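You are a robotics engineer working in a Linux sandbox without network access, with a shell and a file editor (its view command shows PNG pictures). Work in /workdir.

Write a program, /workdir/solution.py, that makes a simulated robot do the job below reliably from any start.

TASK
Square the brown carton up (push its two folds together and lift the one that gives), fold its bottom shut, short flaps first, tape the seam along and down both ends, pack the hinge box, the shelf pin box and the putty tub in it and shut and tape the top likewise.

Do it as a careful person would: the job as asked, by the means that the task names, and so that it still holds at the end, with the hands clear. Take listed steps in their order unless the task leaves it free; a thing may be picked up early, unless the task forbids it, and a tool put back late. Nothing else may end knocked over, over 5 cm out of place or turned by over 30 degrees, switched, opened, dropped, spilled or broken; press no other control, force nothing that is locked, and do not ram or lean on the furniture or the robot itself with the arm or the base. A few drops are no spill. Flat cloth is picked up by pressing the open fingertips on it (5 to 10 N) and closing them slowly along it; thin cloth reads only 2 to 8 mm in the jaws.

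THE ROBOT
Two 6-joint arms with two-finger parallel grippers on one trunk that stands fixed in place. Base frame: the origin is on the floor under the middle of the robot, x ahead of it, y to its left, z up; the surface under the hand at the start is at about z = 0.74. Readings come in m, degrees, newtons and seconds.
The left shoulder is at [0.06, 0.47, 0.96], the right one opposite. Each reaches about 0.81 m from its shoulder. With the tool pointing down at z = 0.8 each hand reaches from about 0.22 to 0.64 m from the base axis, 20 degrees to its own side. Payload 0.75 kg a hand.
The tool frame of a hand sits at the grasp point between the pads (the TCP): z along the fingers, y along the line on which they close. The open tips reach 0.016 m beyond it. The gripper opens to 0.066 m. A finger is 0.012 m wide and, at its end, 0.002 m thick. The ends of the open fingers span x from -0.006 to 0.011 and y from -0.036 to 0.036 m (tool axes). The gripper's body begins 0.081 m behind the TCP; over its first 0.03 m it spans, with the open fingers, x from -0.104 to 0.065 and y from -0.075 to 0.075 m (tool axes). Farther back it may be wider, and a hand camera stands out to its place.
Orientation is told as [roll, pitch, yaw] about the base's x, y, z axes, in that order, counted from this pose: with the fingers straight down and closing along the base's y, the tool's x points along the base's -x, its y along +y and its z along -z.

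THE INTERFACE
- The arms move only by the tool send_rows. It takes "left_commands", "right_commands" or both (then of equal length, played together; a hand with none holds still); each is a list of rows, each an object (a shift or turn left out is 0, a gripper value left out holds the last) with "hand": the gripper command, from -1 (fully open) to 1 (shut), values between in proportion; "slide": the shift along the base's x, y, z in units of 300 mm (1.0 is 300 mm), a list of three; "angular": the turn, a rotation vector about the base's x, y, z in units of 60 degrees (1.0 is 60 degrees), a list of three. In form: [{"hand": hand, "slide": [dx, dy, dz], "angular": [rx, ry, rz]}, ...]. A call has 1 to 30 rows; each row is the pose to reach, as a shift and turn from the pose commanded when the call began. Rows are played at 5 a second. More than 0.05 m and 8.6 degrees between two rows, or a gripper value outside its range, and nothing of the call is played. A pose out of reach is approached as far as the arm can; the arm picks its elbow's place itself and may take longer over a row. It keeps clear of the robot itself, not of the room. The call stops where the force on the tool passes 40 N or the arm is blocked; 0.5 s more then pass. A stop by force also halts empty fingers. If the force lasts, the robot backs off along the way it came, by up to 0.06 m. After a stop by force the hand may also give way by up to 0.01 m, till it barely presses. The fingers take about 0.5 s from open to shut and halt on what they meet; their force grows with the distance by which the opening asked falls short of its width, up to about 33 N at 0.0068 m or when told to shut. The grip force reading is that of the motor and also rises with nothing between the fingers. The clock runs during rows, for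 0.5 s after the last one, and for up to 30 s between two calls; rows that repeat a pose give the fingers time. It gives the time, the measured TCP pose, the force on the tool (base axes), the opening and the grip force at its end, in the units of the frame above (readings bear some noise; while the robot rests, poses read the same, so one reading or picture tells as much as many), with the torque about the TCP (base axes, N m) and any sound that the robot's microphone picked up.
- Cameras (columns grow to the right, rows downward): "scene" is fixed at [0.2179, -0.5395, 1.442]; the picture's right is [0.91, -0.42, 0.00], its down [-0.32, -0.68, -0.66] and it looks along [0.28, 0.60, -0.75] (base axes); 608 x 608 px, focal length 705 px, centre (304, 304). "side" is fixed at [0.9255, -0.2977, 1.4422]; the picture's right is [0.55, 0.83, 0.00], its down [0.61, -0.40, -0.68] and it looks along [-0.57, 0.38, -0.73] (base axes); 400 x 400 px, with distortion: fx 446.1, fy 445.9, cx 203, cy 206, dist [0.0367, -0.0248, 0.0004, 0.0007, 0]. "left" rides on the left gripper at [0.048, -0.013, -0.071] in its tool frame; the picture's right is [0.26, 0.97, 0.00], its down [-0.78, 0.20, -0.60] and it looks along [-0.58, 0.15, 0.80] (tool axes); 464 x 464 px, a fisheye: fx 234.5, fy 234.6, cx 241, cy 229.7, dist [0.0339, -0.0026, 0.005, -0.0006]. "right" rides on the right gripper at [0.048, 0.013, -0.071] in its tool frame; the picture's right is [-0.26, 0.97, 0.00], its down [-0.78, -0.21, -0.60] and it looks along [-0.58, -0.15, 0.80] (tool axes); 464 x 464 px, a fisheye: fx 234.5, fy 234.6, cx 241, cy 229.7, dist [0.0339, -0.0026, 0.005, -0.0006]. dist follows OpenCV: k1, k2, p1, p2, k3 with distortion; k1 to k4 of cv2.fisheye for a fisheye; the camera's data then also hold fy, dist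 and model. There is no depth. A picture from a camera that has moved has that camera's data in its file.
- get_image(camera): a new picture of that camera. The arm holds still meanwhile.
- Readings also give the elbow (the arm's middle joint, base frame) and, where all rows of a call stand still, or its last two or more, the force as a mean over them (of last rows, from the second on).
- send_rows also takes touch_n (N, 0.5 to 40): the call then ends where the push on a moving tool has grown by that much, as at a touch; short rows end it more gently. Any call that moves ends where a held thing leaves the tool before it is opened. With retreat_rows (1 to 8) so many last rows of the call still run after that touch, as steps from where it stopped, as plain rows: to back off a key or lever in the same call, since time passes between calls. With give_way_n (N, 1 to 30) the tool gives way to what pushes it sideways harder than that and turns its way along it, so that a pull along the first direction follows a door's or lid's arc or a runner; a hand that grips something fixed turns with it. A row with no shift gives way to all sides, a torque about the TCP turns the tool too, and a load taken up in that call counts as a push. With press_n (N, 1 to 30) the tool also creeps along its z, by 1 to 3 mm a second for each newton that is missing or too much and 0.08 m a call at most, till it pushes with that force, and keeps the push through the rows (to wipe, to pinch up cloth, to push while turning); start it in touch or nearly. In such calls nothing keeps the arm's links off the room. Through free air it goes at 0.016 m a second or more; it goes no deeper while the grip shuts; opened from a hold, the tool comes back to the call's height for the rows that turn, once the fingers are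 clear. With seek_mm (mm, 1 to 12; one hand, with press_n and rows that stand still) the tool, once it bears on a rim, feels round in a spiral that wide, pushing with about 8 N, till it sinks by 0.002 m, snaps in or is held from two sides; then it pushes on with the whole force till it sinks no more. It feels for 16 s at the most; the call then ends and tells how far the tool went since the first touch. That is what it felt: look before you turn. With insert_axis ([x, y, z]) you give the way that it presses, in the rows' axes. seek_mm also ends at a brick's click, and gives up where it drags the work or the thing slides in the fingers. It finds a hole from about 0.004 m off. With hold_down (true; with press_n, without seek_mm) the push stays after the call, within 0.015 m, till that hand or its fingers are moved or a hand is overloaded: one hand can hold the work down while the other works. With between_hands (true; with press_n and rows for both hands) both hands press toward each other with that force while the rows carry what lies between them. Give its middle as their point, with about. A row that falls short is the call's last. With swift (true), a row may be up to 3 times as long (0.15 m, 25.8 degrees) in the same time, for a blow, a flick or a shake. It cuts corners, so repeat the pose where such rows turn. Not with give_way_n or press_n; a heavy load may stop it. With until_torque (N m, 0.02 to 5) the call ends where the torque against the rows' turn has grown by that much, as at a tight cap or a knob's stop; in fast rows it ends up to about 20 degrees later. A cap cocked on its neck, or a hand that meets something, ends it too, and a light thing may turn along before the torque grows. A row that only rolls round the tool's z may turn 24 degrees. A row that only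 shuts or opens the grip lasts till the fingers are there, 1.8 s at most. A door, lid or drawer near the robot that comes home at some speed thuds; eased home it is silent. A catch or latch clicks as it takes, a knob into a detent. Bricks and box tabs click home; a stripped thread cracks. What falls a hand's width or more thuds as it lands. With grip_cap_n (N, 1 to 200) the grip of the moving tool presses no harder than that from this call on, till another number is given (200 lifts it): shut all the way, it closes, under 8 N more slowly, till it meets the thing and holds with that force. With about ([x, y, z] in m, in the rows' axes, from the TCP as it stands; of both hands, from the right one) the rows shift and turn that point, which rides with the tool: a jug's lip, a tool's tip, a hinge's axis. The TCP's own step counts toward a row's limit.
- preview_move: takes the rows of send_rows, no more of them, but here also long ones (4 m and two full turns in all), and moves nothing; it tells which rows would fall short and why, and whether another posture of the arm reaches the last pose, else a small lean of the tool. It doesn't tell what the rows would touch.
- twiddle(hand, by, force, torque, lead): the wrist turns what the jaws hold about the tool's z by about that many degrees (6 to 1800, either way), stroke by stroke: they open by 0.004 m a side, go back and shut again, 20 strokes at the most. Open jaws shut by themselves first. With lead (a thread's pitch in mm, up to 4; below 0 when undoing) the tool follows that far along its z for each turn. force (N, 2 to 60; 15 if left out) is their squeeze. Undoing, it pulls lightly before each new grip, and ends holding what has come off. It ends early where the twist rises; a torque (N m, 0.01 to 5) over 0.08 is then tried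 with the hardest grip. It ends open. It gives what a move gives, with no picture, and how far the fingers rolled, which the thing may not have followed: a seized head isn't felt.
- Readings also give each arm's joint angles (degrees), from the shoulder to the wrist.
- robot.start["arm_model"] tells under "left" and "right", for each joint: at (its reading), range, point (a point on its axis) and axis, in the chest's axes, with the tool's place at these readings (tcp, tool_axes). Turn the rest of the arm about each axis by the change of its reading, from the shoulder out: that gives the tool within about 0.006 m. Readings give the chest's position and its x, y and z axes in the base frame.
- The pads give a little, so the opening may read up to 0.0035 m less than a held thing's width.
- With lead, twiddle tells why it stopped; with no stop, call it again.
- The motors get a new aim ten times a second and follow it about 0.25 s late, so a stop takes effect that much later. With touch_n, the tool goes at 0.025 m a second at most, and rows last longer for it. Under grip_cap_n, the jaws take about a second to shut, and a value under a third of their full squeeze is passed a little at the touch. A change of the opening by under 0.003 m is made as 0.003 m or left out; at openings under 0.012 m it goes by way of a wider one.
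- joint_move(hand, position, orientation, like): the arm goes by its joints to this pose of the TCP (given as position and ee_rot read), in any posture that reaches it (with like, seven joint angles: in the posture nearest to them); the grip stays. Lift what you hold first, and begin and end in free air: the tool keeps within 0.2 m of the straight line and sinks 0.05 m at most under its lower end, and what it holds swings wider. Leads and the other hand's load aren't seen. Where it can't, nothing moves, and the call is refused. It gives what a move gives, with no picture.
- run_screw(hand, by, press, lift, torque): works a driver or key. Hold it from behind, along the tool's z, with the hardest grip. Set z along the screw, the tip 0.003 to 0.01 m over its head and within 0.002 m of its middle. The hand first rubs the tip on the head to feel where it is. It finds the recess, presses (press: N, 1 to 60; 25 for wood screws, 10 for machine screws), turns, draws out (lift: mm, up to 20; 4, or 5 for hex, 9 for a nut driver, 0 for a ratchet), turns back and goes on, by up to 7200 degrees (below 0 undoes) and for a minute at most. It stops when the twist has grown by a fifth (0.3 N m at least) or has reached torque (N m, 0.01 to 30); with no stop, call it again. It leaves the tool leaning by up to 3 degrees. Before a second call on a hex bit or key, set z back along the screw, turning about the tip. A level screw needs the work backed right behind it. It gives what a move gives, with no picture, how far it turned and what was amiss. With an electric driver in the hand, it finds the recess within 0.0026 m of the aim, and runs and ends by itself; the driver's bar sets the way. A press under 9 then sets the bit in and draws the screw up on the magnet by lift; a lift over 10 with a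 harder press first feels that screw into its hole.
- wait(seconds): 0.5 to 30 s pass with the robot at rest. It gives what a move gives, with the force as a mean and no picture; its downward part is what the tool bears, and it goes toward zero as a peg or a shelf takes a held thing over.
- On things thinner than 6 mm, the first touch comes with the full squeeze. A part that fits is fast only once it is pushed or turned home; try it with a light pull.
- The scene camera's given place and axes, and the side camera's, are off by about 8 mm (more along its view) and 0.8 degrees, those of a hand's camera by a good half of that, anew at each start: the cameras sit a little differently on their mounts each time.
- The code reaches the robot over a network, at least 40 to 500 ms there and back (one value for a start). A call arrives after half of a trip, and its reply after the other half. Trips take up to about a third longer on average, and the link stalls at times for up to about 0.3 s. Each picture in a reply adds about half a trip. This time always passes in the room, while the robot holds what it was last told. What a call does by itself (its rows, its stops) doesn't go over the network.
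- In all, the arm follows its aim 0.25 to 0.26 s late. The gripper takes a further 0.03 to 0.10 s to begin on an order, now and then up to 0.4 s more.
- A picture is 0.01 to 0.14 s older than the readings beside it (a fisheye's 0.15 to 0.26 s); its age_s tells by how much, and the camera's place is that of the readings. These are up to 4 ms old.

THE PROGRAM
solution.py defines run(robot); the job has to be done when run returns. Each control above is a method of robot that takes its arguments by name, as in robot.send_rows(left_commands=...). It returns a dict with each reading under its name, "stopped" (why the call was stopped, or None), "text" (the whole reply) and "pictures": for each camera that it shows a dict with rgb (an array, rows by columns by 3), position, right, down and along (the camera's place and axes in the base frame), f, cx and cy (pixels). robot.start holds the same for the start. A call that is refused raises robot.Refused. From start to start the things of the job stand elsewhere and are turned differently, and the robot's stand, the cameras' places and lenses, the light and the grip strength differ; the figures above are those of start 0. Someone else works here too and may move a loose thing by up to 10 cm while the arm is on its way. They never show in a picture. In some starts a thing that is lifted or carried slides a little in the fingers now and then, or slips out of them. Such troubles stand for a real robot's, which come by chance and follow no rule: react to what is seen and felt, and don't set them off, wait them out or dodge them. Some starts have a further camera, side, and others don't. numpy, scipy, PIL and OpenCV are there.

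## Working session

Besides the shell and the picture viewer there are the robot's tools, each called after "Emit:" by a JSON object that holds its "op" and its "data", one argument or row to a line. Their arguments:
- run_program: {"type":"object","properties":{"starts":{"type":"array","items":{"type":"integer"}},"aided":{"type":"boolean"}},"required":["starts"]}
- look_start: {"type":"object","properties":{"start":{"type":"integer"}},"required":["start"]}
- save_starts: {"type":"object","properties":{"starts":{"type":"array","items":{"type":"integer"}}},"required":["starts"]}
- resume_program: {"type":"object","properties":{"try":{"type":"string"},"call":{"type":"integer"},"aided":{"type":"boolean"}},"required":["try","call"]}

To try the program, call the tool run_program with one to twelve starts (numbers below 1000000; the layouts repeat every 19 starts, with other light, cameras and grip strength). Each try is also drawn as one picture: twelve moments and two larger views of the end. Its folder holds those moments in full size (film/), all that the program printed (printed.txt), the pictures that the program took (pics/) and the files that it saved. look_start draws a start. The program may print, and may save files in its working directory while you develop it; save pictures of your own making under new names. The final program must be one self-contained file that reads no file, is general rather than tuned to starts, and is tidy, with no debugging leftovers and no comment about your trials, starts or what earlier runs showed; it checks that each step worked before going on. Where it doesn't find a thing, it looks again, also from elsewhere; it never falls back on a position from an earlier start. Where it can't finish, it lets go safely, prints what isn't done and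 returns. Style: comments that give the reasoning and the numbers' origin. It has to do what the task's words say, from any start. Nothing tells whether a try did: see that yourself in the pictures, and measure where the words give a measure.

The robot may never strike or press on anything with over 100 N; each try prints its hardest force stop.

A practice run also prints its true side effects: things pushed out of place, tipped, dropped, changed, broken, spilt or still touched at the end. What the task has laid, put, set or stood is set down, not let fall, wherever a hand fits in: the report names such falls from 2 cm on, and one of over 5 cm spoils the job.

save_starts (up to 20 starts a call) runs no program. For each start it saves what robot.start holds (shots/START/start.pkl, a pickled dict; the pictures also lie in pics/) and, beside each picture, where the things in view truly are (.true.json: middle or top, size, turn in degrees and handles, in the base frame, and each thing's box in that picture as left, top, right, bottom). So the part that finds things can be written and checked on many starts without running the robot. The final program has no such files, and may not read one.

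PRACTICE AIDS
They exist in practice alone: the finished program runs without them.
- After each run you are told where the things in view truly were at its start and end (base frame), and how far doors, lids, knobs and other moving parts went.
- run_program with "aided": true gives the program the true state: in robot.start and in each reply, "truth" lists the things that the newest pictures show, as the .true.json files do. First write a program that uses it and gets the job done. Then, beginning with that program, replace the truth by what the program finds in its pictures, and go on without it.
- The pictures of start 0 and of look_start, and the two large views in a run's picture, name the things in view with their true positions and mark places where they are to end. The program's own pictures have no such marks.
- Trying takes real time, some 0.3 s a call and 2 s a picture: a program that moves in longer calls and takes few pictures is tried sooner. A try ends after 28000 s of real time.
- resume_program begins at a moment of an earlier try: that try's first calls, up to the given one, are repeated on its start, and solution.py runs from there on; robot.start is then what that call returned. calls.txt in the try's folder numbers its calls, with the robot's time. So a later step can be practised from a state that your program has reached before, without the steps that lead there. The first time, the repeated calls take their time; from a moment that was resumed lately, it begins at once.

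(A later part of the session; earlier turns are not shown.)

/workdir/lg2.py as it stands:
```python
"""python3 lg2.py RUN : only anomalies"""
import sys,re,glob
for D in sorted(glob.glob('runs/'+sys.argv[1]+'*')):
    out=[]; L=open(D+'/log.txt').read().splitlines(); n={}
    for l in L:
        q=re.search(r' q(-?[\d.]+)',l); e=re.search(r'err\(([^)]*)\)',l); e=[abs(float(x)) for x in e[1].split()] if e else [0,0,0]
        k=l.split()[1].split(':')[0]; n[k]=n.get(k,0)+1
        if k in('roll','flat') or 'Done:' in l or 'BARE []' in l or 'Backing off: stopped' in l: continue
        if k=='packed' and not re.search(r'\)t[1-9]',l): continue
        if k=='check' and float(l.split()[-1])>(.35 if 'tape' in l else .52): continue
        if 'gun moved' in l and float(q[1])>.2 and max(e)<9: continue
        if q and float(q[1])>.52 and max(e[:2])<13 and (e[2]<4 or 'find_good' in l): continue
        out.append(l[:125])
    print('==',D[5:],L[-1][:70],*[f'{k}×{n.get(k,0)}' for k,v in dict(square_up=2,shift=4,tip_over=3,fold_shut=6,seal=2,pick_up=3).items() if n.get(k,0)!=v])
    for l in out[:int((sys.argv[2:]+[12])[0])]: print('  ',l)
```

Emit:
{"op": "run_program", "data": {
  "starts": [21,24,22,27,28,29,30,31],
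  "aided": true
}}

```text
start 21: the program ran to its end; ended at 895 s after 470 calls; force stops 0; side effects: none; picture: runs/069_start21/film.png
truly, at the start (base frame, m): hinge box middle [0.448, 0.367, 0.77], turned -98.0 degrees; brown carton inside top [0.425, -0.045, 0.818], turned 90.0 degrees; shelf pin box middle [0.358, 0.373, 0.767], turned -90.0 degrees; putty tub middle [0.274, 0.379, 0.772], turned -94.0 degrees; brown carton left top flap middle [0.295, -0.08, 0.748], turned to 0.0 degrees (shut 90.0, open 0.0); brown carton front top flap middle [0.291, -0.045, 0.742], turned to 0.0 degrees (shut 90.0, open 0.0); brown carton back top flap middle [0.291, 0.105, 0.751], turned to 0.0 degrees (shut 90.0, open 0.0); brown carton left wall middle [0.38, -0.08, 0.748], turned to 2.0 degrees (shut 90.0, open 0.0); returns board middle [0.363, 0.373, 0.746], turned -94.0 degrees; brown carton back wall middle [0.38, 0.105, 0.751], turned to 178.0 degrees (shut 90.0, open 0.0); brown carton right top flap middle [0.295, 0.14, 0.744], turned to -0.0 degrees (shut 90.0, open 0.0); brown carton right wall middle [0.38, 0.14, 0.744], turned to 2.0 degrees (shut 90.0, open 0.0); brown carton left bottom flap middle [0.465, -0.08, 0.748], turned to 0.0 degrees (shut 90.0, open 0.0); brown carton front bottom flap middle [0.469, -0.045, 0.742], turned to 0.0 degrees (shut 90.0, open 0.0); brown carton back bottom flap middle [0.469, 0.105, 0.751], turned to 0.0 degrees (shut 90.0, open 0.0); brown carton right bottom flap middle [0.465, 0.14, 0.744], turned to -0.0 degrees (shut 90.0, open 0.0)
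truly, at the end (base frame, m): brown carton middle [0.316, -0.069, 0.792], turned 133.0 degrees; hinge box middle [0.341, 0.04, 0.765], turned 48.0 degrees; brown carton inside top [0.372, -0.017, 0.748], turned 133.0 degrees; shelf pin box middle [0.387, 0.002, 0.758], turned 43.0 degrees; putty tub middle [0.438, -0.044, 0.767], turned 9.0 degrees; brown carton right top flap middle [0.321, 0.04, 0.839], turned to 89.9 degrees (shut 90.0, open 0.0); brown carton right wall middle [0.294, 0.067, 0.792], turned to 87.6 degrees (shut 90.0, open 0.0); brown carton left top flap middle [0.42, -0.069, 0.839], turned to 89.9 degrees (shut 90.0, open 0.0); brown carton left wall middle [0.447, -0.096, 0.792], turned to 87.6 degrees (shut 90.0, open 0.0); red tape gun middle [0.359, -0.265, 0.769], turned 8.0 degrees; brown carton back top flap middle [0.397, 0.014, 0.843], turned to 90.1 degrees (shut 90.0, open 0.0); brown carton front top flap middle [0.344, -0.043, 0.843], turned to 90.2 degrees (shut 90.0, open 0.0); brown carton back wall middle [0.424, 0.04, 0.792], turned to 92.4 degrees (shut 90.0, open 0.0); brown carton left bottom flap middle [0.42, -0.069, 0.745], turned to 89.7 degrees (shut 90.0, open 0.0); returns board middle [0.363, 0.373, 0.746], turned -94.0 degrees; brown carton back bottom flap middle [0.396, 0.014, 0.742], turned to 90.0 degrees (shut 90.0, open 0.0)
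truly, parts that move: brown carton left top flap turns from 90 (shut) to 0 (open) degrees: 0 at the start, 0 to 100 on the way, 89.9 at the end; brown carton front top flap turns from 90 (shut) to 0 (open) degrees: 0 at the start, -1.2 to 90.3 on the way, 90.2 at the end; brown carton back top flap turns from 90 (shut) to 0 (open) degrees: 0 at the start, -4.2 to 90.2 on the way, 90.1 at the end; brown carton left wall turns from 90 (shut) to 0 (open) degrees: 2 at the start, 2 to 134.1 on the way, 87.6 at the end; brown carton back wall turns from 90 (shut) to 0 (open) degrees: 178 at the start, 45.9 to 178 on the way, 92.4 at the end; brown carton right top flap turns from 90 (shut) to 0 (open) degrees: -0 at the start, -0 to 97.9 on the way, 89.9 at the end; brown carton right wall turns from 90 (shut) to 0 (open) degrees: 2 at the start, 2 to 91.2 on the way, 87.6 at the end; brown carton left bottom flap turns from 90 (shut) to 0 (open) degrees: 0 at the start, 0 to 100.6 on the way, 89.7 at the end
[468] PRINT Done: tape the top

start 24: the program ran to its end; ended at 893 s after 446 calls; force stops 0; side effects: none; picture: runs/069_start24/film.png
truly, at the start (base frame, m): brown carton middle [0.35, -0.128, 0.742], turned 87.0 degrees; hinge box middle [0.45, 0.321, 0.77], turned -87.0 degrees; brown carton inside top [0.395, -0.131, 0.818], turned 87.0 degrees; shelf pin box middle [0.361, 0.31, 0.767], turned -79.0 degrees; putty tub middle [0.276, 0.3, 0.772], turned -83.0 degrees; brown carton right top flap middle [0.276, 0.062, 0.744], turned to -0.0 degrees (shut 90.0, open 0.0); brown carton right wall middle [0.361, 0.057, 0.744], turned to 2.0 degrees (shut 90.0, open 0.0); brown carton back wall middle [0.359, 0.022, 0.751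], turned to 178.0 degrees (shut 90.0, open 0.0); brown carton back top flap middle [0.27, 0.027, 0.751], turned to 0.0 degrees (shut 90.0, open 0.0); brown carton right bottom flap middle [0.446, 0.052, 0.744], turned to -0.0 degrees (shut 90.0, open 0.0); brown carton back bottom flap middle [0.448, 0.016, 0.751], turned to 0.0 degrees (shut 90.0, open 0.0); brown carton front top flap middle [0.262, -0.123, 0.742], turned to 0.0 degrees (shut 90.0, open 0.0); brown carton left top flap middle [0.263, -0.158, 0.748], turned to 0.0 degrees (shut 90.0, open 0.0); returns board middle [0.365, 0.311, 0.746], turned -83.0 degrees; brown carton left wall middle [0.348, -0.163, 0.748], turned to 2.0 degrees (shut 90.0, open 0.0); brown carton left bottom flap middle [0.433, -0.168, 0.748], turned to 0.0 degrees (shut 90.0, open 0.0)
truly, at the end (base frame, m): brown carton middle [0.327, -0.07, 0.792], turned 134.0 degrees; hinge box middle [0.35, 0.044, 0.765], turned 40.0 degrees; brown carton inside top [0.383, -0.017, 0.748], turned 134.0 degrees; shelf pin box middle [0.399, -0.002, 0.758], turned 43.0 degrees; putty tub middle [0.447, -0.047, 0.767], turned 21.0 degrees; brown carton right top flap middle [0.332, 0.036, 0.839], turned to 89.9 degrees (shut 90.0, open 0.0); brown carton right wall middle [0.306, 0.064, 0.792], turned to 90.0 degrees (shut 90.0, open 0.0); red tape gun middle [0.437, -0.338, 0.769], turned 6.0 degrees; brown carton left top flap middle [0.434, -0.07, 0.839], turned to 89.9 degrees (shut 90.0, open 0.0); brown carton left wall middle [0.46, -0.098, 0.792], turned to 90.0 degrees (shut 90.0, open 0.0); brown carton back top flap middle [0.411, 0.01, 0.843], turned to 90.2 degrees (shut 90.0, open 0.0); brown carton front top flap middle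 [0.355, -0.044, 0.843], turned to 90.2 degrees (shut 90.0, open 0.0); brown carton right bottom flap middle [0.332, 0.036, 0.745], turned to 89.7 degrees (shut 90.0, open 0.0); returns board middle [0.366, 0.311, 0.746], turned -83.0 degrees; brown carton back wall middle [0.438, 0.036, 0.792], turned to 90.0 degrees (shut 90.0, open 0.0); brown carton left bottom flap middle [0.433, -0.07, 0.745], turned to 89.7 degrees (shut 90.0, open 0.0)
truly, parts that move: brown carton right top flap turns from 90 (shut) to 0 (open) degrees: -0 at the start, -0 to 97.7 on the way, 89.9 at the end; brown carton right wall turns from 90 (shut) to 0 (open) degrees: 2 at the start, 2 to 134.4 on the way, 90 at the end; brown carton back wall turns from 90 (shut) to 0 (open) degrees: 178 at the start, 45.7 to 178 on the way, 90 at the end; brown carton back top flap turns from 90 (shut) to 0 (open) degrees: 0 at the start, -4.4 to 90.3 on the way, 90.2 at the end; brown carton right bottom flap turns from 90 (shut) to 0 (open) degrees: -0 at the start, -0 to 97.9 on the way, 89.7 at the end; brown carton back bottom flap turns from 90 (shut) to 0 (open) degrees: 0 at the start, -1.5 to 90.3 on the way, 90 at the end; brown carton front top flap turns from 90 (shut) to 0 (open) degrees: 0 at the start, -0.7 to 90.3 on the way, 90.2 at the end; brown carton left top flap turns from 90 (shut) to 0 (open) degrees: 0 at the start, 0 to 100.4 on the way, 89.9 at the end
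[444] PRINT Done: tape the top

start 22: the program ran to its end; ended at 937 s after 448 calls; force stops 0; side effects: none; picture: runs/069_start22/film.png
truly, at the start (base frame, m): hinge box middle [0.467, 0.405, 0.77], turned -76.0 degrees; brown carton inside top [0.395, -0.079, 0.818], turned 83.0 degrees; shelf pin box middle [0.381, 0.378, 0.767], turned -68.0 degrees; putty tub middle [0.3, 0.353, 0.772], turned -73.0 degrees; brown carton left wall middle [0.346, -0.109, 0.748], turned to 2.0 degrees (shut 90.0, open 0.0); brown carton left top flap middle [0.262, -0.099, 0.748], turned to 0.0 degrees (shut 90.0, open 0.0); brown carton front top flap middle [0.262, -0.064, 0.742], turned to 0.0 degrees (shut 90.0, open 0.0); brown carton left bottom flap middle [0.43, -0.119, 0.748], turned to 0.0 degrees (shut 90.0, open 0.0); brown carton front bottom flap middle [0.438, -0.084, 0.742], turned to 0.0 degrees (shut 90.0, open 0.0); brown carton back wall middle [0.368, 0.075, 0.751], turned to 178.0 degrees (shut 90.0, open 0.0); brown carton back top flap middle [0.279, 0.085, 0.751], turned to 0.0 degrees (shut 90.0, open 0.0); brown carton back bottom flap middle [0.456, 0.064, 0.751], turned to 0.0 degrees (shut 90.0, open 0.0); brown carton right wall middle [0.372, 0.11, 0.744], turned to 2.0 degrees (shut 90.0, open 0.0); brown carton right top flap middle [0.287, 0.119, 0.744], turned to -0.0 degrees (shut 90.0, open 0.0); brown carton right bottom flap middle [0.456, 0.1, 0.744], turned to -0.0 degrees (shut 90.0, open 0.0); returns board middle [0.386, 0.38, 0.746], turned -73.0 degrees
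truly, at the end (base frame, m): brown carton middle [0.321, -0.065, 0.792], turned 133.0 degrees; hinge box middle [0.342, 0.057, 0.765], turned 33.0 degrees; brown carton inside top [0.377, -0.012, 0.748], turned 133.0 degrees; shelf pin box middle [0.397, 0.002, 0.758], turned 43.0 degrees; putty tub middle [0.442, -0.04, 0.767], turned 32.0 degrees; brown carton right top flap middle [0.327, 0.041, 0.839], turned to 89.9 degrees (shut 90.0, open 0.0); brown carton right wall middle [0.301, 0.069, 0.792], turned to 89.9 degrees (shut 90.0, open 0.0); red tape gun middle [0.384, -0.299, 0.769], turned 10.0 degrees; brown carton left top flap middle [0.428, -0.066, 0.839], turned to 89.9 degrees (shut 90.0, open 0.0); brown carton left wall middle [0.454, -0.094, 0.792], turned to 89.9 degrees (shut 90.0, open 0.0); brown carton back top flap middle [0.406, 0.014, 0.843], turned to 90.2 degrees (shut 90.0, open 0.0); brown carton front top flap middle [0.349, -0.039, 0.843], turned to 90.2 degrees (shut 90.0, open 0.0); brown carton back wall middle [0.433, 0.04, 0.792], turned to 90.1 degrees (shut 90.0, open 0.0); brown carton left bottom flap middle [0.428, -0.066, 0.745], turned to 89.7 degrees (shut 90.0, open 0.0); returns board middle [0.386, 0.38, 0.746], turned -73.0 degrees; brown carton back bottom flap middle [0.406, 0.014, 0.742], turned to 90.0 degrees (shut 90.0, open 0.0)
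truly, parts that move: brown carton left wall turns from 90 (shut) to 0 (open) degrees: 2 at the start, 2 to 134.3 on the way, 89.9 at the end; brown carton left top flap turns from 90 (shut) to 0 (open) degrees: 0 at the start, 0 to 101 on the way, 89.9 at the end; brown carton front top flap turns from 90 (shut) to 0 (open) degrees: 0 at the start, -0.2 to 90.3 on the way, 90.2 at the end; brown carton left bottom flap turns from 90 (shut) to 0 (open) degrees: 0 at the start, 0 to 101 on the way, 89.7 at the end; brown carton front bottom flap turns from 90 (shut) to 0 (open) degrees: 0 at the start, 0 to 90.3 on the way, 90 at the end; brown carton back wall turns from 90 (shut) to 0 (open) degrees: 178 at the start, 45.7 to 178 on the way, 90.1 at the end; brown carton back top flap turns from 90 (shut) to 0 (open) degrees: 0 at the start, -4.2 to 90.3 on the way, 90.2 at the end; brown carton back bottom flap turns from 90 (shut) to 0 (open) degrees: 0 at the start, 0 to 90.3 on the way, 90 at the end
[446] PRINT Done: tape the top

start 27: the program ran to its end; ended at 1130 s after 624 calls; force stops 0; side effects: none; picture: runs/069_start27/film.png
truly, at the start (base frame, m): brown carton middle [0.38, -0.045, 0.742], turned 90.0 degrees; hinge box middle [0.428, 0.363, 0.77], turned -96.0 degrees; brown carton inside top [0.425, -0.045, 0.818], turned 90.0 degrees; shelf pin box middle [0.339, 0.366, 0.767], turned -88.0 degrees; putty tub middle [0.254, 0.369, 0.772], turned -92.0 degrees; returns board middle [0.344, 0.366, 0.746], turned -92.0 degrees; brown carton left top flap middle [0.295, -0.08, 0.748], turned to 0.0 degrees (shut 90.0, open 0.0); brown carton front top flap middle [0.291, -0.045, 0.742], turned to 0.0 degrees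 (shut 90.0, open 0.0); brown carton back top flap middle [0.291, 0.105, 0.751], turned to 0.0 degrees (shut 90.0, open 0.0); brown carton left wall middle [0.38, -0.08, 0.748], turned to 2.0 degrees (shut 90.0, open 0.0); brown carton back wall middle [0.38, 0.105, 0.751], turned to 178.0 degrees (shut 90.0, open 0.0); brown carton right top flap middle [0.295, 0.14, 0.744], turned to -0.0 degrees (shut 90.0, open 0.0); brown carton right wall middle [0.38, 0.14, 0.744], turned to 2.0 degrees (shut 90.0, open 0.0); brown carton right bottom flap middle [0.465, 0.14, 0.744], turned to -0.0 degrees (shut 90.0, open 0.0); brown carton left bottom flap middle [0.465, -0.08, 0.748], turned to 0.0 degrees (shut 90.0, open 0.0); brown carton front bottom flap middle [0.469, -0.045, 0.742], turned to 0.0 degrees (shut 90.0, open 0.0)
truly, at the end (base frame, m): brown carton middle [0.324, -0.063, 0.792], turned 132.0 degrees; hinge box middle [0.353, 0.05, 0.765], turned 45.0 degrees; brown carton inside top [0.381, -0.012, 0.748], turned 132.0 degrees; shelf pin box middle [0.402, 0.004, 0.758], turned 42.0 degrees; putty tub middle [0.445, -0.042, 0.767], turned 13.0 degrees; brown carton back top flap middle [0.41, 0.014, 0.843], turned to 90.2 degrees (shut 90.0, open 0.0); brown carton right top flap middle [0.332, 0.043, 0.839], turned to 89.9 degrees (shut 90.0, open 0.0); brown carton front top flap middle [0.353, -0.038, 0.843], turned to 90.2 degrees (shut 90.0, open 0.0); brown carton back wall middle [0.438, 0.04, 0.792], turned to 90.2 degrees (shut 90.0, open 0.0); brown carton left top flap middle [0.431, -0.066, 0.839], turned to 89.9 degrees (shut 90.0, open 0.0); brown carton right wall middle [0.306, 0.071, 0.792], turned to 89.8 degrees (shut 90.0, open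 0.0); brown carton back bottom flap middle [0.41, 0.014, 0.742], turned to 90.0 degrees (shut 90.0, open 0.0); brown carton left wall middle [0.456, -0.094, 0.792], turned to 89.8 degrees (shut 90.0, open 0.0); brown carton left bottom flap middle [0.431, -0.066, 0.745], turned to 89.7 degrees (shut 90.0, open 0.0); brown carton front bottom flap middle [0.353, -0.038, 0.742], turned to 90.0 degrees (shut 90.0, open 0.0); red tape gun middle [0.401, -0.196, 0.769], turned -140.0 degrees
truly, parts that move: brown carton left top flap turns from 90 (shut) to 0 (open) degrees: 0 at the start, 0 to 100.1 on the way, 89.9 at the end; brown carton front top flap turns from 90 (shut) to 0 (open) degrees: 0 at the start, -0.5 to 90.3 on the way, 90.2 at the end; brown carton back top flap turns from 90 (shut) to 0 (open) degrees: 0 at the start, -1.7 to 90.3 on the way, 90.2 at the end; brown carton left wall turns from 90 (shut) to 0 (open) degrees: 2 at the start, 2 to 134.9 on the way, 89.8 at the end; brown carton back wall turns from 90 (shut) to 0 (open) degrees: 178 at the start, 45.1 to 178 on the way, 90.2 at the end; brown carton right top flap turns from 90 (shut) to 0 (open) degrees: -0 at the start, -0 to 99.1 on the way, 89.9 at the end; brown carton right wall turns from 90 (shut) to 0 (open) degrees: 2 at the start, 2 to 92.4 on the way, 89.8 at the end; brown carton right bottom flap turns from 90 (shut) to 0 (open) degrees: -0 at the start, -0 to 98.7 on the way, 89.7 at the end
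[621] PRINT Gave up, as the tape gun does not go back in its place. Not done: tape the top

start 28: the program ran to its end; ended at 1130 s after 625 calls; force stops 0; side effects: none; picture: runs/069_start28/film.png
truly, at the start (base frame, m): brown carton middle [0.38, -0.045, 0.742], turned 90.0 degrees; hinge box middle [0.524, 0.405, 0.77], turned -86.0 degrees; brown carton inside top [0.425, -0.045, 0.818], turned 90.0 degrees; shelf pin box middle [0.435, 0.393, 0.767], turned -78.0 degrees; putty tub middle [0.35, 0.381, 0.772], turned -82.0 degrees; brown carton left wall middle [0.38, -0.08, 0.748], turned to 2.0 degrees (shut 90.0, open 0.0); brown carton left top flap middle [0.295, -0.08, 0.748], turned to 0.0 degrees (shut 90.0, open 0.0); brown carton front top flap middle [0.291, -0.045, 0.742], turned to 0.0 degrees (shut 90.0, open 0.0); brown carton back wall middle [0.38, 0.105, 0.751], turned to 178.0 degrees (shut 90.0, open 0.0); brown carton left bottom flap middle [0.465, -0.08, 0.748], turned to 0.0 degrees (shut 90.0, open 0.0); brown carton back top flap middle [0.291, 0.105, 0.751], turned to 0.0 degrees (shut 90.0, open 0.0); returns board middle [0.439, 0.394, 0.746], turned -82.0 degrees; brown carton front bottom flap middle [0.469, -0.045, 0.742], turned to 0.0 degrees (shut 90.0, open 0.0); brown carton right wall middle [0.38, 0.14, 0.744], turned to 2.0 degrees (shut 90.0, open 0.0); brown carton back bottom flap middle [0.469, 0.105, 0.751], turned to 0.0 degrees (shut 90.0, open 0.0); brown carton right top flap middle [0.295, 0.14, 0.744], turned to -0.0 degrees (shut 90.0, open 0.0)
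truly, at the end (base frame, m): brown carton middle [0.318, -0.062, 0.792], turned 134.0 degrees; hinge box middle [0.348, 0.054, 0.765], turned 43.0 degrees; brown carton inside top [0.374, -0.009, 0.748], turned 134.0 degrees; shelf pin box middle [0.394, 0.009, 0.758], turned 42.0 degrees; putty tub middle [0.439, -0.035, 0.767], turned 14.0 degrees; brown carton back top flap middle [0.408, 0.023, 0.867], turned to 50.7 degrees (shut 90.0, open 0.0); brown carton front top flap middle [0.34, -0.042, 0.867], turned to 51.0 degrees (shut 90.0, open 0.0); red tape gun middle [0.353, -0.25, 0.769], turned -18.0 degrees; brown carton left top flap middle [0.425, -0.063, 0.841], turned to 87.0 degrees (shut 90.0, open 0.0); brown carton right top flap middle [0.323, 0.044, 0.841], turned to 87.0 degrees (shut 90.0, open 0.0); brown carton left wall middle [0.451, -0.09, 0.792], turned to 89.9 degrees (shut 90.0, open 0.0); brown carton right wall middle [0.297, 0.072, 0.792], turned to 89.9 degrees (shut 90.0, open 0.0); brown carton back wall middle [0.43, 0.044, 0.792], turned to 90.1 degrees (shut 90.0, open 0.0); brown carton left bottom flap middle [0.425, -0.063, 0.745], turned to 89.7 degrees (shut 90.0, open 0.0); brown carton front bottom flap middle [0.346, -0.036, 0.742], turned to 90.0 degrees (shut 90.0, open 0.0); returns board middle [0.439, 0.394, 0.746], turned -82.0 degrees
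truly, parts that move: brown carton left wall turns from 90 (shut) to 0 (open) degrees: 2 at the start, 2 to 134.4 on the way, 89.9 at the end; brown carton left top flap turns from 90 (shut) to 0 (open) degrees: 0 at the start, 0 to 101 on the way, 87 at the end; brown carton front top flap turns from 90 (shut) to 0 (open) degrees: 0 at the start, -0.7 to 90 on the way, 51 at the end; brown carton back wall turns from 90 (shut) to 0 (open) degrees: 178 at the start, 45.6 to 178 on the way, 90.1 at the end; brown carton left bottom flap turns from 90 (shut) to 0 (open) degrees: 0 at the start, 0 to 101.1 on the way, 89.7 at the end; brown carton back top flap turns from 90 (shut) to 0 (open) degrees: 0 at the start, -3.3 to 90 on the way, 50.7 at the end; brown carton front bottom flap turns from 90 (shut) to 0 (open) degrees: 0 at the start, -0.4 to 90.3 on the way, 90 at the end; brown carton right wall turns from 90 (shut) to 0 (open) degrees: 2 at the start, 2 to 134.4 on the way, 89.9 at the end
[623] PRINT Gave up, as the tape gun does not go back in its place. Not done: tape the top

start 29: the program ran to its end; ended at 862 s after 432 calls; force stops 0; side effects: none; picture: runs/069_start29/film.png
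truly, at the start (base frame, m): hinge box middle [0.309, 0.451, 0.77], turned 59.0 degrees; brown carton inside top [0.425, -0.045, 0.818], turned 90.0 degrees; shelf pin box middle [0.389, 0.41, 0.767], turned 67.0 degrees; putty tub middle [0.464, 0.371, 0.772], turned 63.0 degrees; returns board middle [0.384, 0.412, 0.746], turned 63.0 degrees; brown carton left top flap middle [0.295, -0.08, 0.748], turned to 0.0 degrees (shut 90.0, open 0.0); brown carton front top flap middle [0.291, -0.045, 0.742], turned to 0.0 degrees (shut 90.0, open 0.0); brown carton left wall middle [0.38, -0.08, 0.748], turned to 2.0 degrees (shut 90.0, open 0.0); brown carton back top flap middle [0.291, 0.105, 0.751], turned to 0.0 degrees (shut 90.0, open 0.0); brown carton back wall middle [0.38, 0.105, 0.751], turned to 178.0 degrees (shut 90.0, open 0.0); brown carton right top flap middle [0.295, 0.14, 0.744], turned to -0.0 degrees (shut 90.0, open 0.0); brown carton left bottom flap middle [0.465, -0.08, 0.748], turned to 0.0 degrees (shut 90.0, open 0.0); brown carton right wall middle [0.38, 0.14, 0.744], turned to 2.0 degrees (shut 90.0, open 0.0); brown carton front bottom flap middle [0.469, -0.045, 0.742], turned to 0.0 degrees (shut 90.0, open 0.0); brown carton back bottom flap middle [0.469, 0.105, 0.751], turned to 0.0 degrees (shut 90.0, open 0.0); brown carton right bottom flap middle [0.465, 0.14, 0.744], turned to -0.0 degrees (shut 90.0, open 0.0)
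truly, at the end (base frame, m): brown carton middle [0.324, -0.069, 0.792], turned 134.0 degrees; hinge box middle [0.35, 0.039, 0.765], turned -129.0 degrees; brown carton inside top [0.379, -0.015, 0.748], turned 134.0 degrees; shelf pin box middle [0.396, 0.0, 0.758], turned -135.0 degrees; putty tub middle [0.447, -0.044, 0.767], turned 166.0 degrees; brown carton right top flap middle [0.328, 0.038, 0.839], turned to 89.8 degrees (shut 90.0, open 0.0); red tape gun middle [0.425, -0.299, 0.769], turned 21.0 degrees; brown carton right wall middle [0.302, 0.065, 0.792], turned to 89.9 degrees (shut 90.0, open 0.0); brown carton left top flap middle [0.431, -0.068, 0.839], turned to 89.8 degrees (shut 90.0, open 0.0); brown carton left wall middle [0.457, -0.096, 0.792], turned to 89.9 degrees (shut 90.0, open 0.0); brown carton back top flap middle [0.407, 0.012, 0.843], turned to 90.0 degrees (shut 90.0, open 0.0); brown carton front top flap middle [0.352, -0.042, 0.843], turned to 90.2 degrees (shut 90.0, open 0.0); brown carton back wall middle [0.435, 0.038, 0.792], turned to 90.1 degrees (shut 90.0, open 0.0); brown carton left bottom flap middle [0.431, -0.068, 0.745], turned to 89.7 degrees (shut 90.0, open 0.0); brown carton back bottom flap middle [0.407, 0.012, 0.742], turned to 90.0 degrees (shut 90.0, open 0.0); brown carton front bottom flap middle [0.352, -0.042, 0.742], turned to 90.0 degrees (shut 90.0, open 0.0)
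truly, parts that move: brown carton left top flap turns from 90 (shut) to 0 (open) degrees: 0 at the start, 0 to 101.2 on the way, 89.8 at the end; brown carton front top flap turns from 90 (shut) to 0 (open) degrees: 0 at the start, -2 to 90.3 on the way, 90.2 at the end; brown carton left wall turns from 90 (shut) to 0 (open) degrees: 2 at the start, 2 to 134.5 on the way, 89.9 at the end; brown carton back top flap turns from 90 (shut) to 0 (open) degrees: 0 at the start, -3 to 90.1 on the way, 90 at the end; brown carton back wall turns from 90 (shut) to 0 (open) degrees: 178 at the start, 45.5 to 178 on the way, 90.1 at the end; brown carton right top flap turns from 90 (shut) to 0 (open) degrees: -0 at the start, -0 to 97.6 on the way, 89.8 at the end; brown carton left bottom flap turns from 90 (shut) to 0 (open) degrees: 0 at the start, 0 to 100.8 on the way, 89.7 at the end; brown carton right wall turns from 90 (shut) to 0 (open) degrees: 2 at the start, 2 to 134.5 on the way, 89.9 at the end
[430] PRINT Done: tape the top

start 30: the program ran to its end; ended at 844 s after 436 calls; force stops 0; side effects: none; picture: runs/069_start30/film.png
truly, at the start (base frame, m): brown carton middle [0.38, -0.045, 0.742], turned 90.0 degrees; hinge box middle [0.321, 0.436, 0.77], turned 67.0 degrees; brown carton inside top [0.425, -0.045, 0.818], turned 90.0 degrees; shelf pin box middle [0.406, 0.406, 0.767], turned 75.0 degrees; putty tub middle [0.486, 0.378, 0.772], turned 70.0 degrees; brown carton left wall middle [0.38, -0.08, 0.748], turned to 2.0 degrees (shut 90.0, open 0.0); brown carton left top flap middle [0.295, -0.08, 0.748], turned to 0.0 degrees (shut 90.0, open 0.0); brown carton front top flap middle [0.291, -0.045, 0.742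], turned to 0.0 degrees (shut 90.0, open 0.0); brown carton left bottom flap middle [0.465, -0.08, 0.748], turned to 0.0 degrees (shut 90.0, open 0.0); brown carton front bottom flap middle [0.469, -0.045, 0.742], turned to 0.0 degrees (shut 90.0, open 0.0); brown carton back wall middle [0.38, 0.105, 0.751], turned to 178.0 degrees (shut 90.0, open 0.0); brown carton back top flap middle [0.291, 0.105, 0.751], turned to 0.0 degrees (shut 90.0, open 0.0); brown carton back bottom flap middle [0.469, 0.105, 0.751], turned to 0.0 degrees (shut 90.0, open 0.0); brown carton right top flap middle [0.295, 0.14, 0.744], turned to -0.0 degrees (shut 90.0, open 0.0); red tape gun middle [0.417, -0.298, 0.769], turned 1.0 degrees; returns board middle [0.401, 0.408, 0.746], turned 70.0 degrees
truly, at the end (base frame, m): brown carton middle [0.324, -0.063, 0.792], turned 134.0 degrees; hinge box middle [0.354, 0.048, 0.765], turned -129.0 degrees; brown carton inside top [0.38, -0.01, 0.748], turned 134.0 degrees; shelf pin box middle [0.403, 0.011, 0.758], turned -136.0 degrees; putty tub middle [0.449, -0.033, 0.767], turned 178.0 degrees; brown carton right top flap middle [0.328, 0.043, 0.839], turned to 89.9 degrees (shut 90.0, open 0.0); brown carton right wall middle [0.302, 0.071, 0.792], turned to 89.9 degrees (shut 90.0, open 0.0); red tape gun middle [0.424, -0.299, 0.769], turned 0.0 degrees; brown carton left top flap middle [0.431, -0.063, 0.839], turned to 89.9 degrees (shut 90.0, open 0.0); brown carton left wall middle [0.457, -0.09, 0.792], turned to 89.9 degrees (shut 90.0, open 0.0); brown carton back top flap middle [0.407, 0.017, 0.843], turned to 90.2 degrees (shut 90.0, open 0.0); brown carton front top flap middle [0.352, -0.037, 0.843], turned to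 90.2 degrees (shut 90.0, open 0.0); brown carton back wall middle [0.435, 0.044, 0.792], turned to 90.1 degrees (shut 90.0, open 0.0); brown carton left bottom flap middle [0.431, -0.063, 0.745], turned to 89.7 degrees (shut 90.0, open 0.0); brown carton back bottom flap middle [0.407, 0.017, 0.742], turned to 90.0 degrees (shut 90.0, open 0.0); brown carton front bottom flap middle [0.352, -0.037, 0.742], turned to 90.0 degrees (shut 90.0, open 0.0)
truly, parts that move: brown carton left wall turns from 90 (shut) to 0 (open) degrees: 2 at the start, 2 to 134.5 on the way, 89.9 at the end; brown carton left top flap turns from 90 (shut) to 0 (open) degrees: 0 at the start, 0 to 100.8 on the way, 89.9 at the end; brown carton front top flap turns from 90 (shut) to 0 (open) degrees: 0 at the start, -0.7 to 90.3 on the way, 90.2 at the end; brown carton left bottom flap turns from 90 (shut) to 0 (open) degrees: 0 at the start, 0 to 101.1 on the way, 89.7 at the end; brown carton front bottom flap turns from 90 (shut) to 0 (open) degrees: 0 at the start, 0 to 90.3 on the way, 90 at the end; brown carton back wall turns from 90 (shut) to 0 (open) degrees: 178 at the start, 45.5 to 178 on the way, 90.1 at the end; brown carton back top flap turns from 90 (shut) to 0 (open) degrees: 0 at the start, -3.9 to 90.3 on the way, 90.2 at the end; brown carton back bottom flap turns from 90 (shut) to 0 (open) degrees: 0 at the start, 0 to 90.3 on the way, 90 at the end
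[434] PRINT Done: tape the top

start 31: the program ran to its end; ended at 564 s after 314 calls; force stops 0; side effects: none; picture: runs/069_start31/film.png
truly, at the start (base frame, m): hinge box middle [0.385, 0.343, 0.77], turned 75.0 degrees; brown carton inside top [0.425, -0.145, 0.818], turned 90.0 degrees; shelf pin box middle [0.474, 0.325, 0.767], turned 83.0 degrees; putty tub middle [0.557, 0.309, 0.772], turned 79.0 degrees; brown carton left wall middle [0.38, -0.18, 0.748], turned to 2.0 degrees (shut 90.0, open 0.0); brown carton left bottom flap middle [0.465, -0.18, 0.748], turned to 0.0 degrees (shut 90.0, open 0.0); brown carton front bottom flap middle [0.469, -0.145, 0.742], turned to 0.0 degrees (shut 90.0, open 0.0); brown carton left top flap middle [0.295, -0.18, 0.748], turned to 0.0 degrees (shut 90.0, open 0.0); brown carton front top flap middle [0.291, -0.145, 0.742], turned to 0.0 degrees (shut 90.0, open 0.0); brown carton back wall middle [0.38, 0.005, 0.751], turned to 178.0 degrees (shut 90.0, open 0.0); brown carton back bottom flap middle [0.469, 0.005, 0.751], turned to 0.0 degrees (shut 90.0, open 0.0); brown carton back top flap middle [0.291, 0.005, 0.751], turned to 0.0 degrees (shut 90.0, open 0.0); brown carton right wall middle [0.38, 0.04, 0.744], turned to 2.0 degrees (shut 90.0, open 0.0); brown carton right top flap middle [0.295, 0.04, 0.744], turned to -0.0 degrees (shut 90.0, open 0.0); returns board middle [0.469, 0.326, 0.746], turned 79.0 degrees; red tape gun middle [0.447, -0.398, 0.769], turned 24.0 degrees
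truly, at the end (base frame, m): brown carton middle [0.301, 0.019, 0.792], turned 90.0 degrees; hinge box middle [0.401, 0.085, 0.765], turned 180.0 degrees; brown carton inside top [0.378, 0.02, 0.748], turned 90.0 degrees; shelf pin box middle [0.474, 0.325, 0.767], turned 83.0 degrees; putty tub middle [0.557, 0.309, 0.772], turned 79.0 degrees; brown carton front top flap middle [0.302, 0.019, 0.881], turned to 0.7 degrees (shut 90.0, open 0.0); brown carton left top flap middle [0.379, -0.092, 0.877], turned to 0.0 degrees (shut 90.0, open 0.0); brown carton front bottom flap middle [0.34, 0.019, 0.742], turned to 90.1 degrees (shut 90.0, open 0.0); brown carton left wall middle [0.379, -0.092, 0.792], turned to 89.9 degrees (shut 90.0, open 0.0); brown carton left bottom flap middle [0.379, -0.054, 0.746], turned to 89.8 degrees (shut 90.0, open 0.0); brown carton right bottom flap middle [0.378, 0.093, 0.746], turned to 89.8 degrees (shut 90.0, open 0.0); brown carton back bottom flap middle [0.417, 0.02, 0.742], turned to 90.1 degrees (shut 90.0, open 0.0); brown carton right top flap middle [0.378, 0.131, 0.877], turned to -0.0 degrees (shut 90.0, open 0.0); brown carton right wall middle [0.378, 0.131, 0.792], turned to 89.9 degrees (shut 90.0, open 0.0); brown carton back top flap middle [0.455, 0.02, 0.881], turned to -0.1 degrees (shut 90.0, open 0.0); brown carton back wall middle [0.455, 0.02, 0.792], turned to 90.1 degrees (shut 90.0, open 0.0)
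truly, parts that move: brown carton left wall turns from 90 (shut) to 0 (open) degrees: 2 at the start, 2 to 134.5 on the way, 89.9 at the end; brown carton left bottom flap turns from 90 (shut) to 0 (open) degrees: 0 at the start, 0 to 101 on the way, 89.8 at the end; brown carton front bottom flap turns from 90 (shut) to 0 (open) degrees: 0 at the start, -0.1 to 90.3 on the way, 90.1 at the end; brown carton left top flap turns from 90 (shut) to 0 (open) degrees: 0 at the start, 0 to 0 on the way, 0 at the end; brown carton front top flap turns from 90 (shut) to 0 (open) degrees: 0 at the start, -0.2 to 3.4 on the way, 0.7 at the end; brown carton back wall turns from 90 (shut) to 0 (open) degrees: 178 at the start, 45.5 to 178 on the way, 90.1 at the end; brown carton back bottom flap turns from 90 (shut) to 0 (open) degrees: 0 at the start, -0.1 to 90.3 on the way, 90.1 at the end; brown carton back top flap turns from 90 (shut) to 0 (open) degrees: 0 at the start, -0.1 to 2.3 on the way, -0.1 at the end
[309] REFUSED jump:7<withdraw:6 it found no way there; nothing moved
```

```bash
cd /workdir && cp -r src src_069 && wc -l src/*.py && python3 lg2.py 069 2>&1 | head -150
```

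```text
  108 src/a_geom.py
  178 src/b_vision.py
  224 src/c_motion.py
  287 src/c_seen.py
  299 src/d_task.py
   78 src/e_shut.py
  279 src/f_tape.py
  107 src/g_pack.py
 1560 total
== 069_start21 [468] PRINT Done: tape the top shift×9
   [148]     tape:5 gun moved (-0 -0 11) q0.42 err(0 3 -9)
== 069_start22 [446] PRINT Done: tape the top
== 069_start24 [444] PRINT Done: tape the top shift×5
== 069_start27 [621] PRINT Gave up, as the tape gun does not go back in its place. No seal×1 pick_up×4
   [175]     tape_up_first_end:5 gun moved (10 0 -16) q0.44 err(3 1 10)
   [286] MOVED shelf pin box (339 366 767) (343 368 767) t 0 pick_up:13<pack:11
   [286] STOP pick_up:13<pack:11 stopped in row 7 (left hand): the held thing left the tool; the commanded pose is now the measu
   [421]     tape:5 gun moved (-2 0 13) q0.62 err(1 1 10)
   [456] MOVED red tape gun (429 -217 828) (401 -196 769) t 0 lay_gun_down:11<seal:9
   [456] STOP lay_gun_down:11<seal:9 stopped in row 1 (right hand): the held thing left the tool; the commanded pose is now the 
   [462] find_gun:6 (378 -225) -85 r0/1 q0.52 err(68 -89 -0)
   [465] find_gun:6 (377 -227) -1 r0/1 q0.54 err(221 -41 0)
   [468] find_gun:6 (378 -226) -88 r0/1 q0.60 err(63 -86 0)
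   [471] find_gun:6 (465 -118) 24 r0/1 q0.08 err(326 117 -0)
   [473] KEY drag_gun:3<put_gun_back:11 right hand out of reach, app : row 7 (row 7: joint 6 at its end (1 is at the shoulder); 
   [473] PRINT Backing off: right hand out of reach, approached as far as the arm can
== 069_start28 [623] PRINT Gave up, as the tape gun does not go back in its place. No seal×1
   [25] find_gun:6 (485 -288) 17 r0/1 q0.49 err(9 4 -0)
   [130] find_gun:6 (487 -289) 16 r0/1 q0.49 err(10 2 0)
   [190] find_gun:6 (493 -289) 17 r0/1 q0.49 err(7 -1 -0)
   [359] find_gun:6 (492 -290) 17 r0/1 q0.51 err(7 -3 -0)
   [374] MOVED red tape gun (457 -313 771) (357 -244 769) t 0 seal:6<job:17
   [374] STOP seal:6<job:17 stopped in row 18 (right hand): the held thing left the tool; the commanded pose is now the measured
   [390] find_gun:6 (395 -247) -47 r0/1 q0.85 err(-49 -25 0)
   [401]   offset take_gun:17 20
   [401] PRINT Backing off: the jaws missed their place on the tape gun
   [416] find_gun:6 (395 -247) -79 r0/1 q0.85 err(-116 -22 0)
   [429]   offset take_gun:17 32
   [429] PRINT Backing off: the jaws missed their place on the tape gun
== 069_start29 [430] PRINT Done: tape the top
   [199] BARE left ##########.
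== 069_start30 [434] PRINT Done: tape the top
   [389]     tape_up_first_end:5 gun moved (8 0 -21) q0.50 err(-2 4 10)
== 069_start31 [309] REFUSED jump:7<withdraw:6 it found no way there; nothing moved fold_shut×3 seal×1 pick_up×2
   [161]   offset take_gun:17 7
   [283] KEY grip:1<put_in:7 left hand out of reach, appr : row 1 (row 1: the arm can't take that pose from this posture; short 
   [283] PRINT Backing off: left hand out of reach, approached as far as the arm can
   [295] find_good:3 hinge box (198 -35 788) q0.51 err(-203 -120 5)
   [298] pick_up:2 hinge box (187 29 788) q0.63 err(-214 -56 5)
   [298] PRINT Backing off: the hinge box is no longer where it was seen
   [308] find_good:3 hinge box (199 -55 776) q0.45 err(-202 -140 -7)
   [309] KEY pick_up:1<pack:11 left hand out of reach, appr : row 21 (row 21: the arm would meet the robot's body; short by 0.01
   [309] PRINT Backing off: left hand out of reach, approached as far as the arm can
   [309] REFUSED jump:7<withdraw:6 it found no way there; nothing moved
   [309] REFUSED jump:7<grip:1 it found no way there; nothing moved
   [309] PRINT Gave up, as it found no way there; nothing moved. Not done: pack the hinge box; pack the shelf pin box; pack the 
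```

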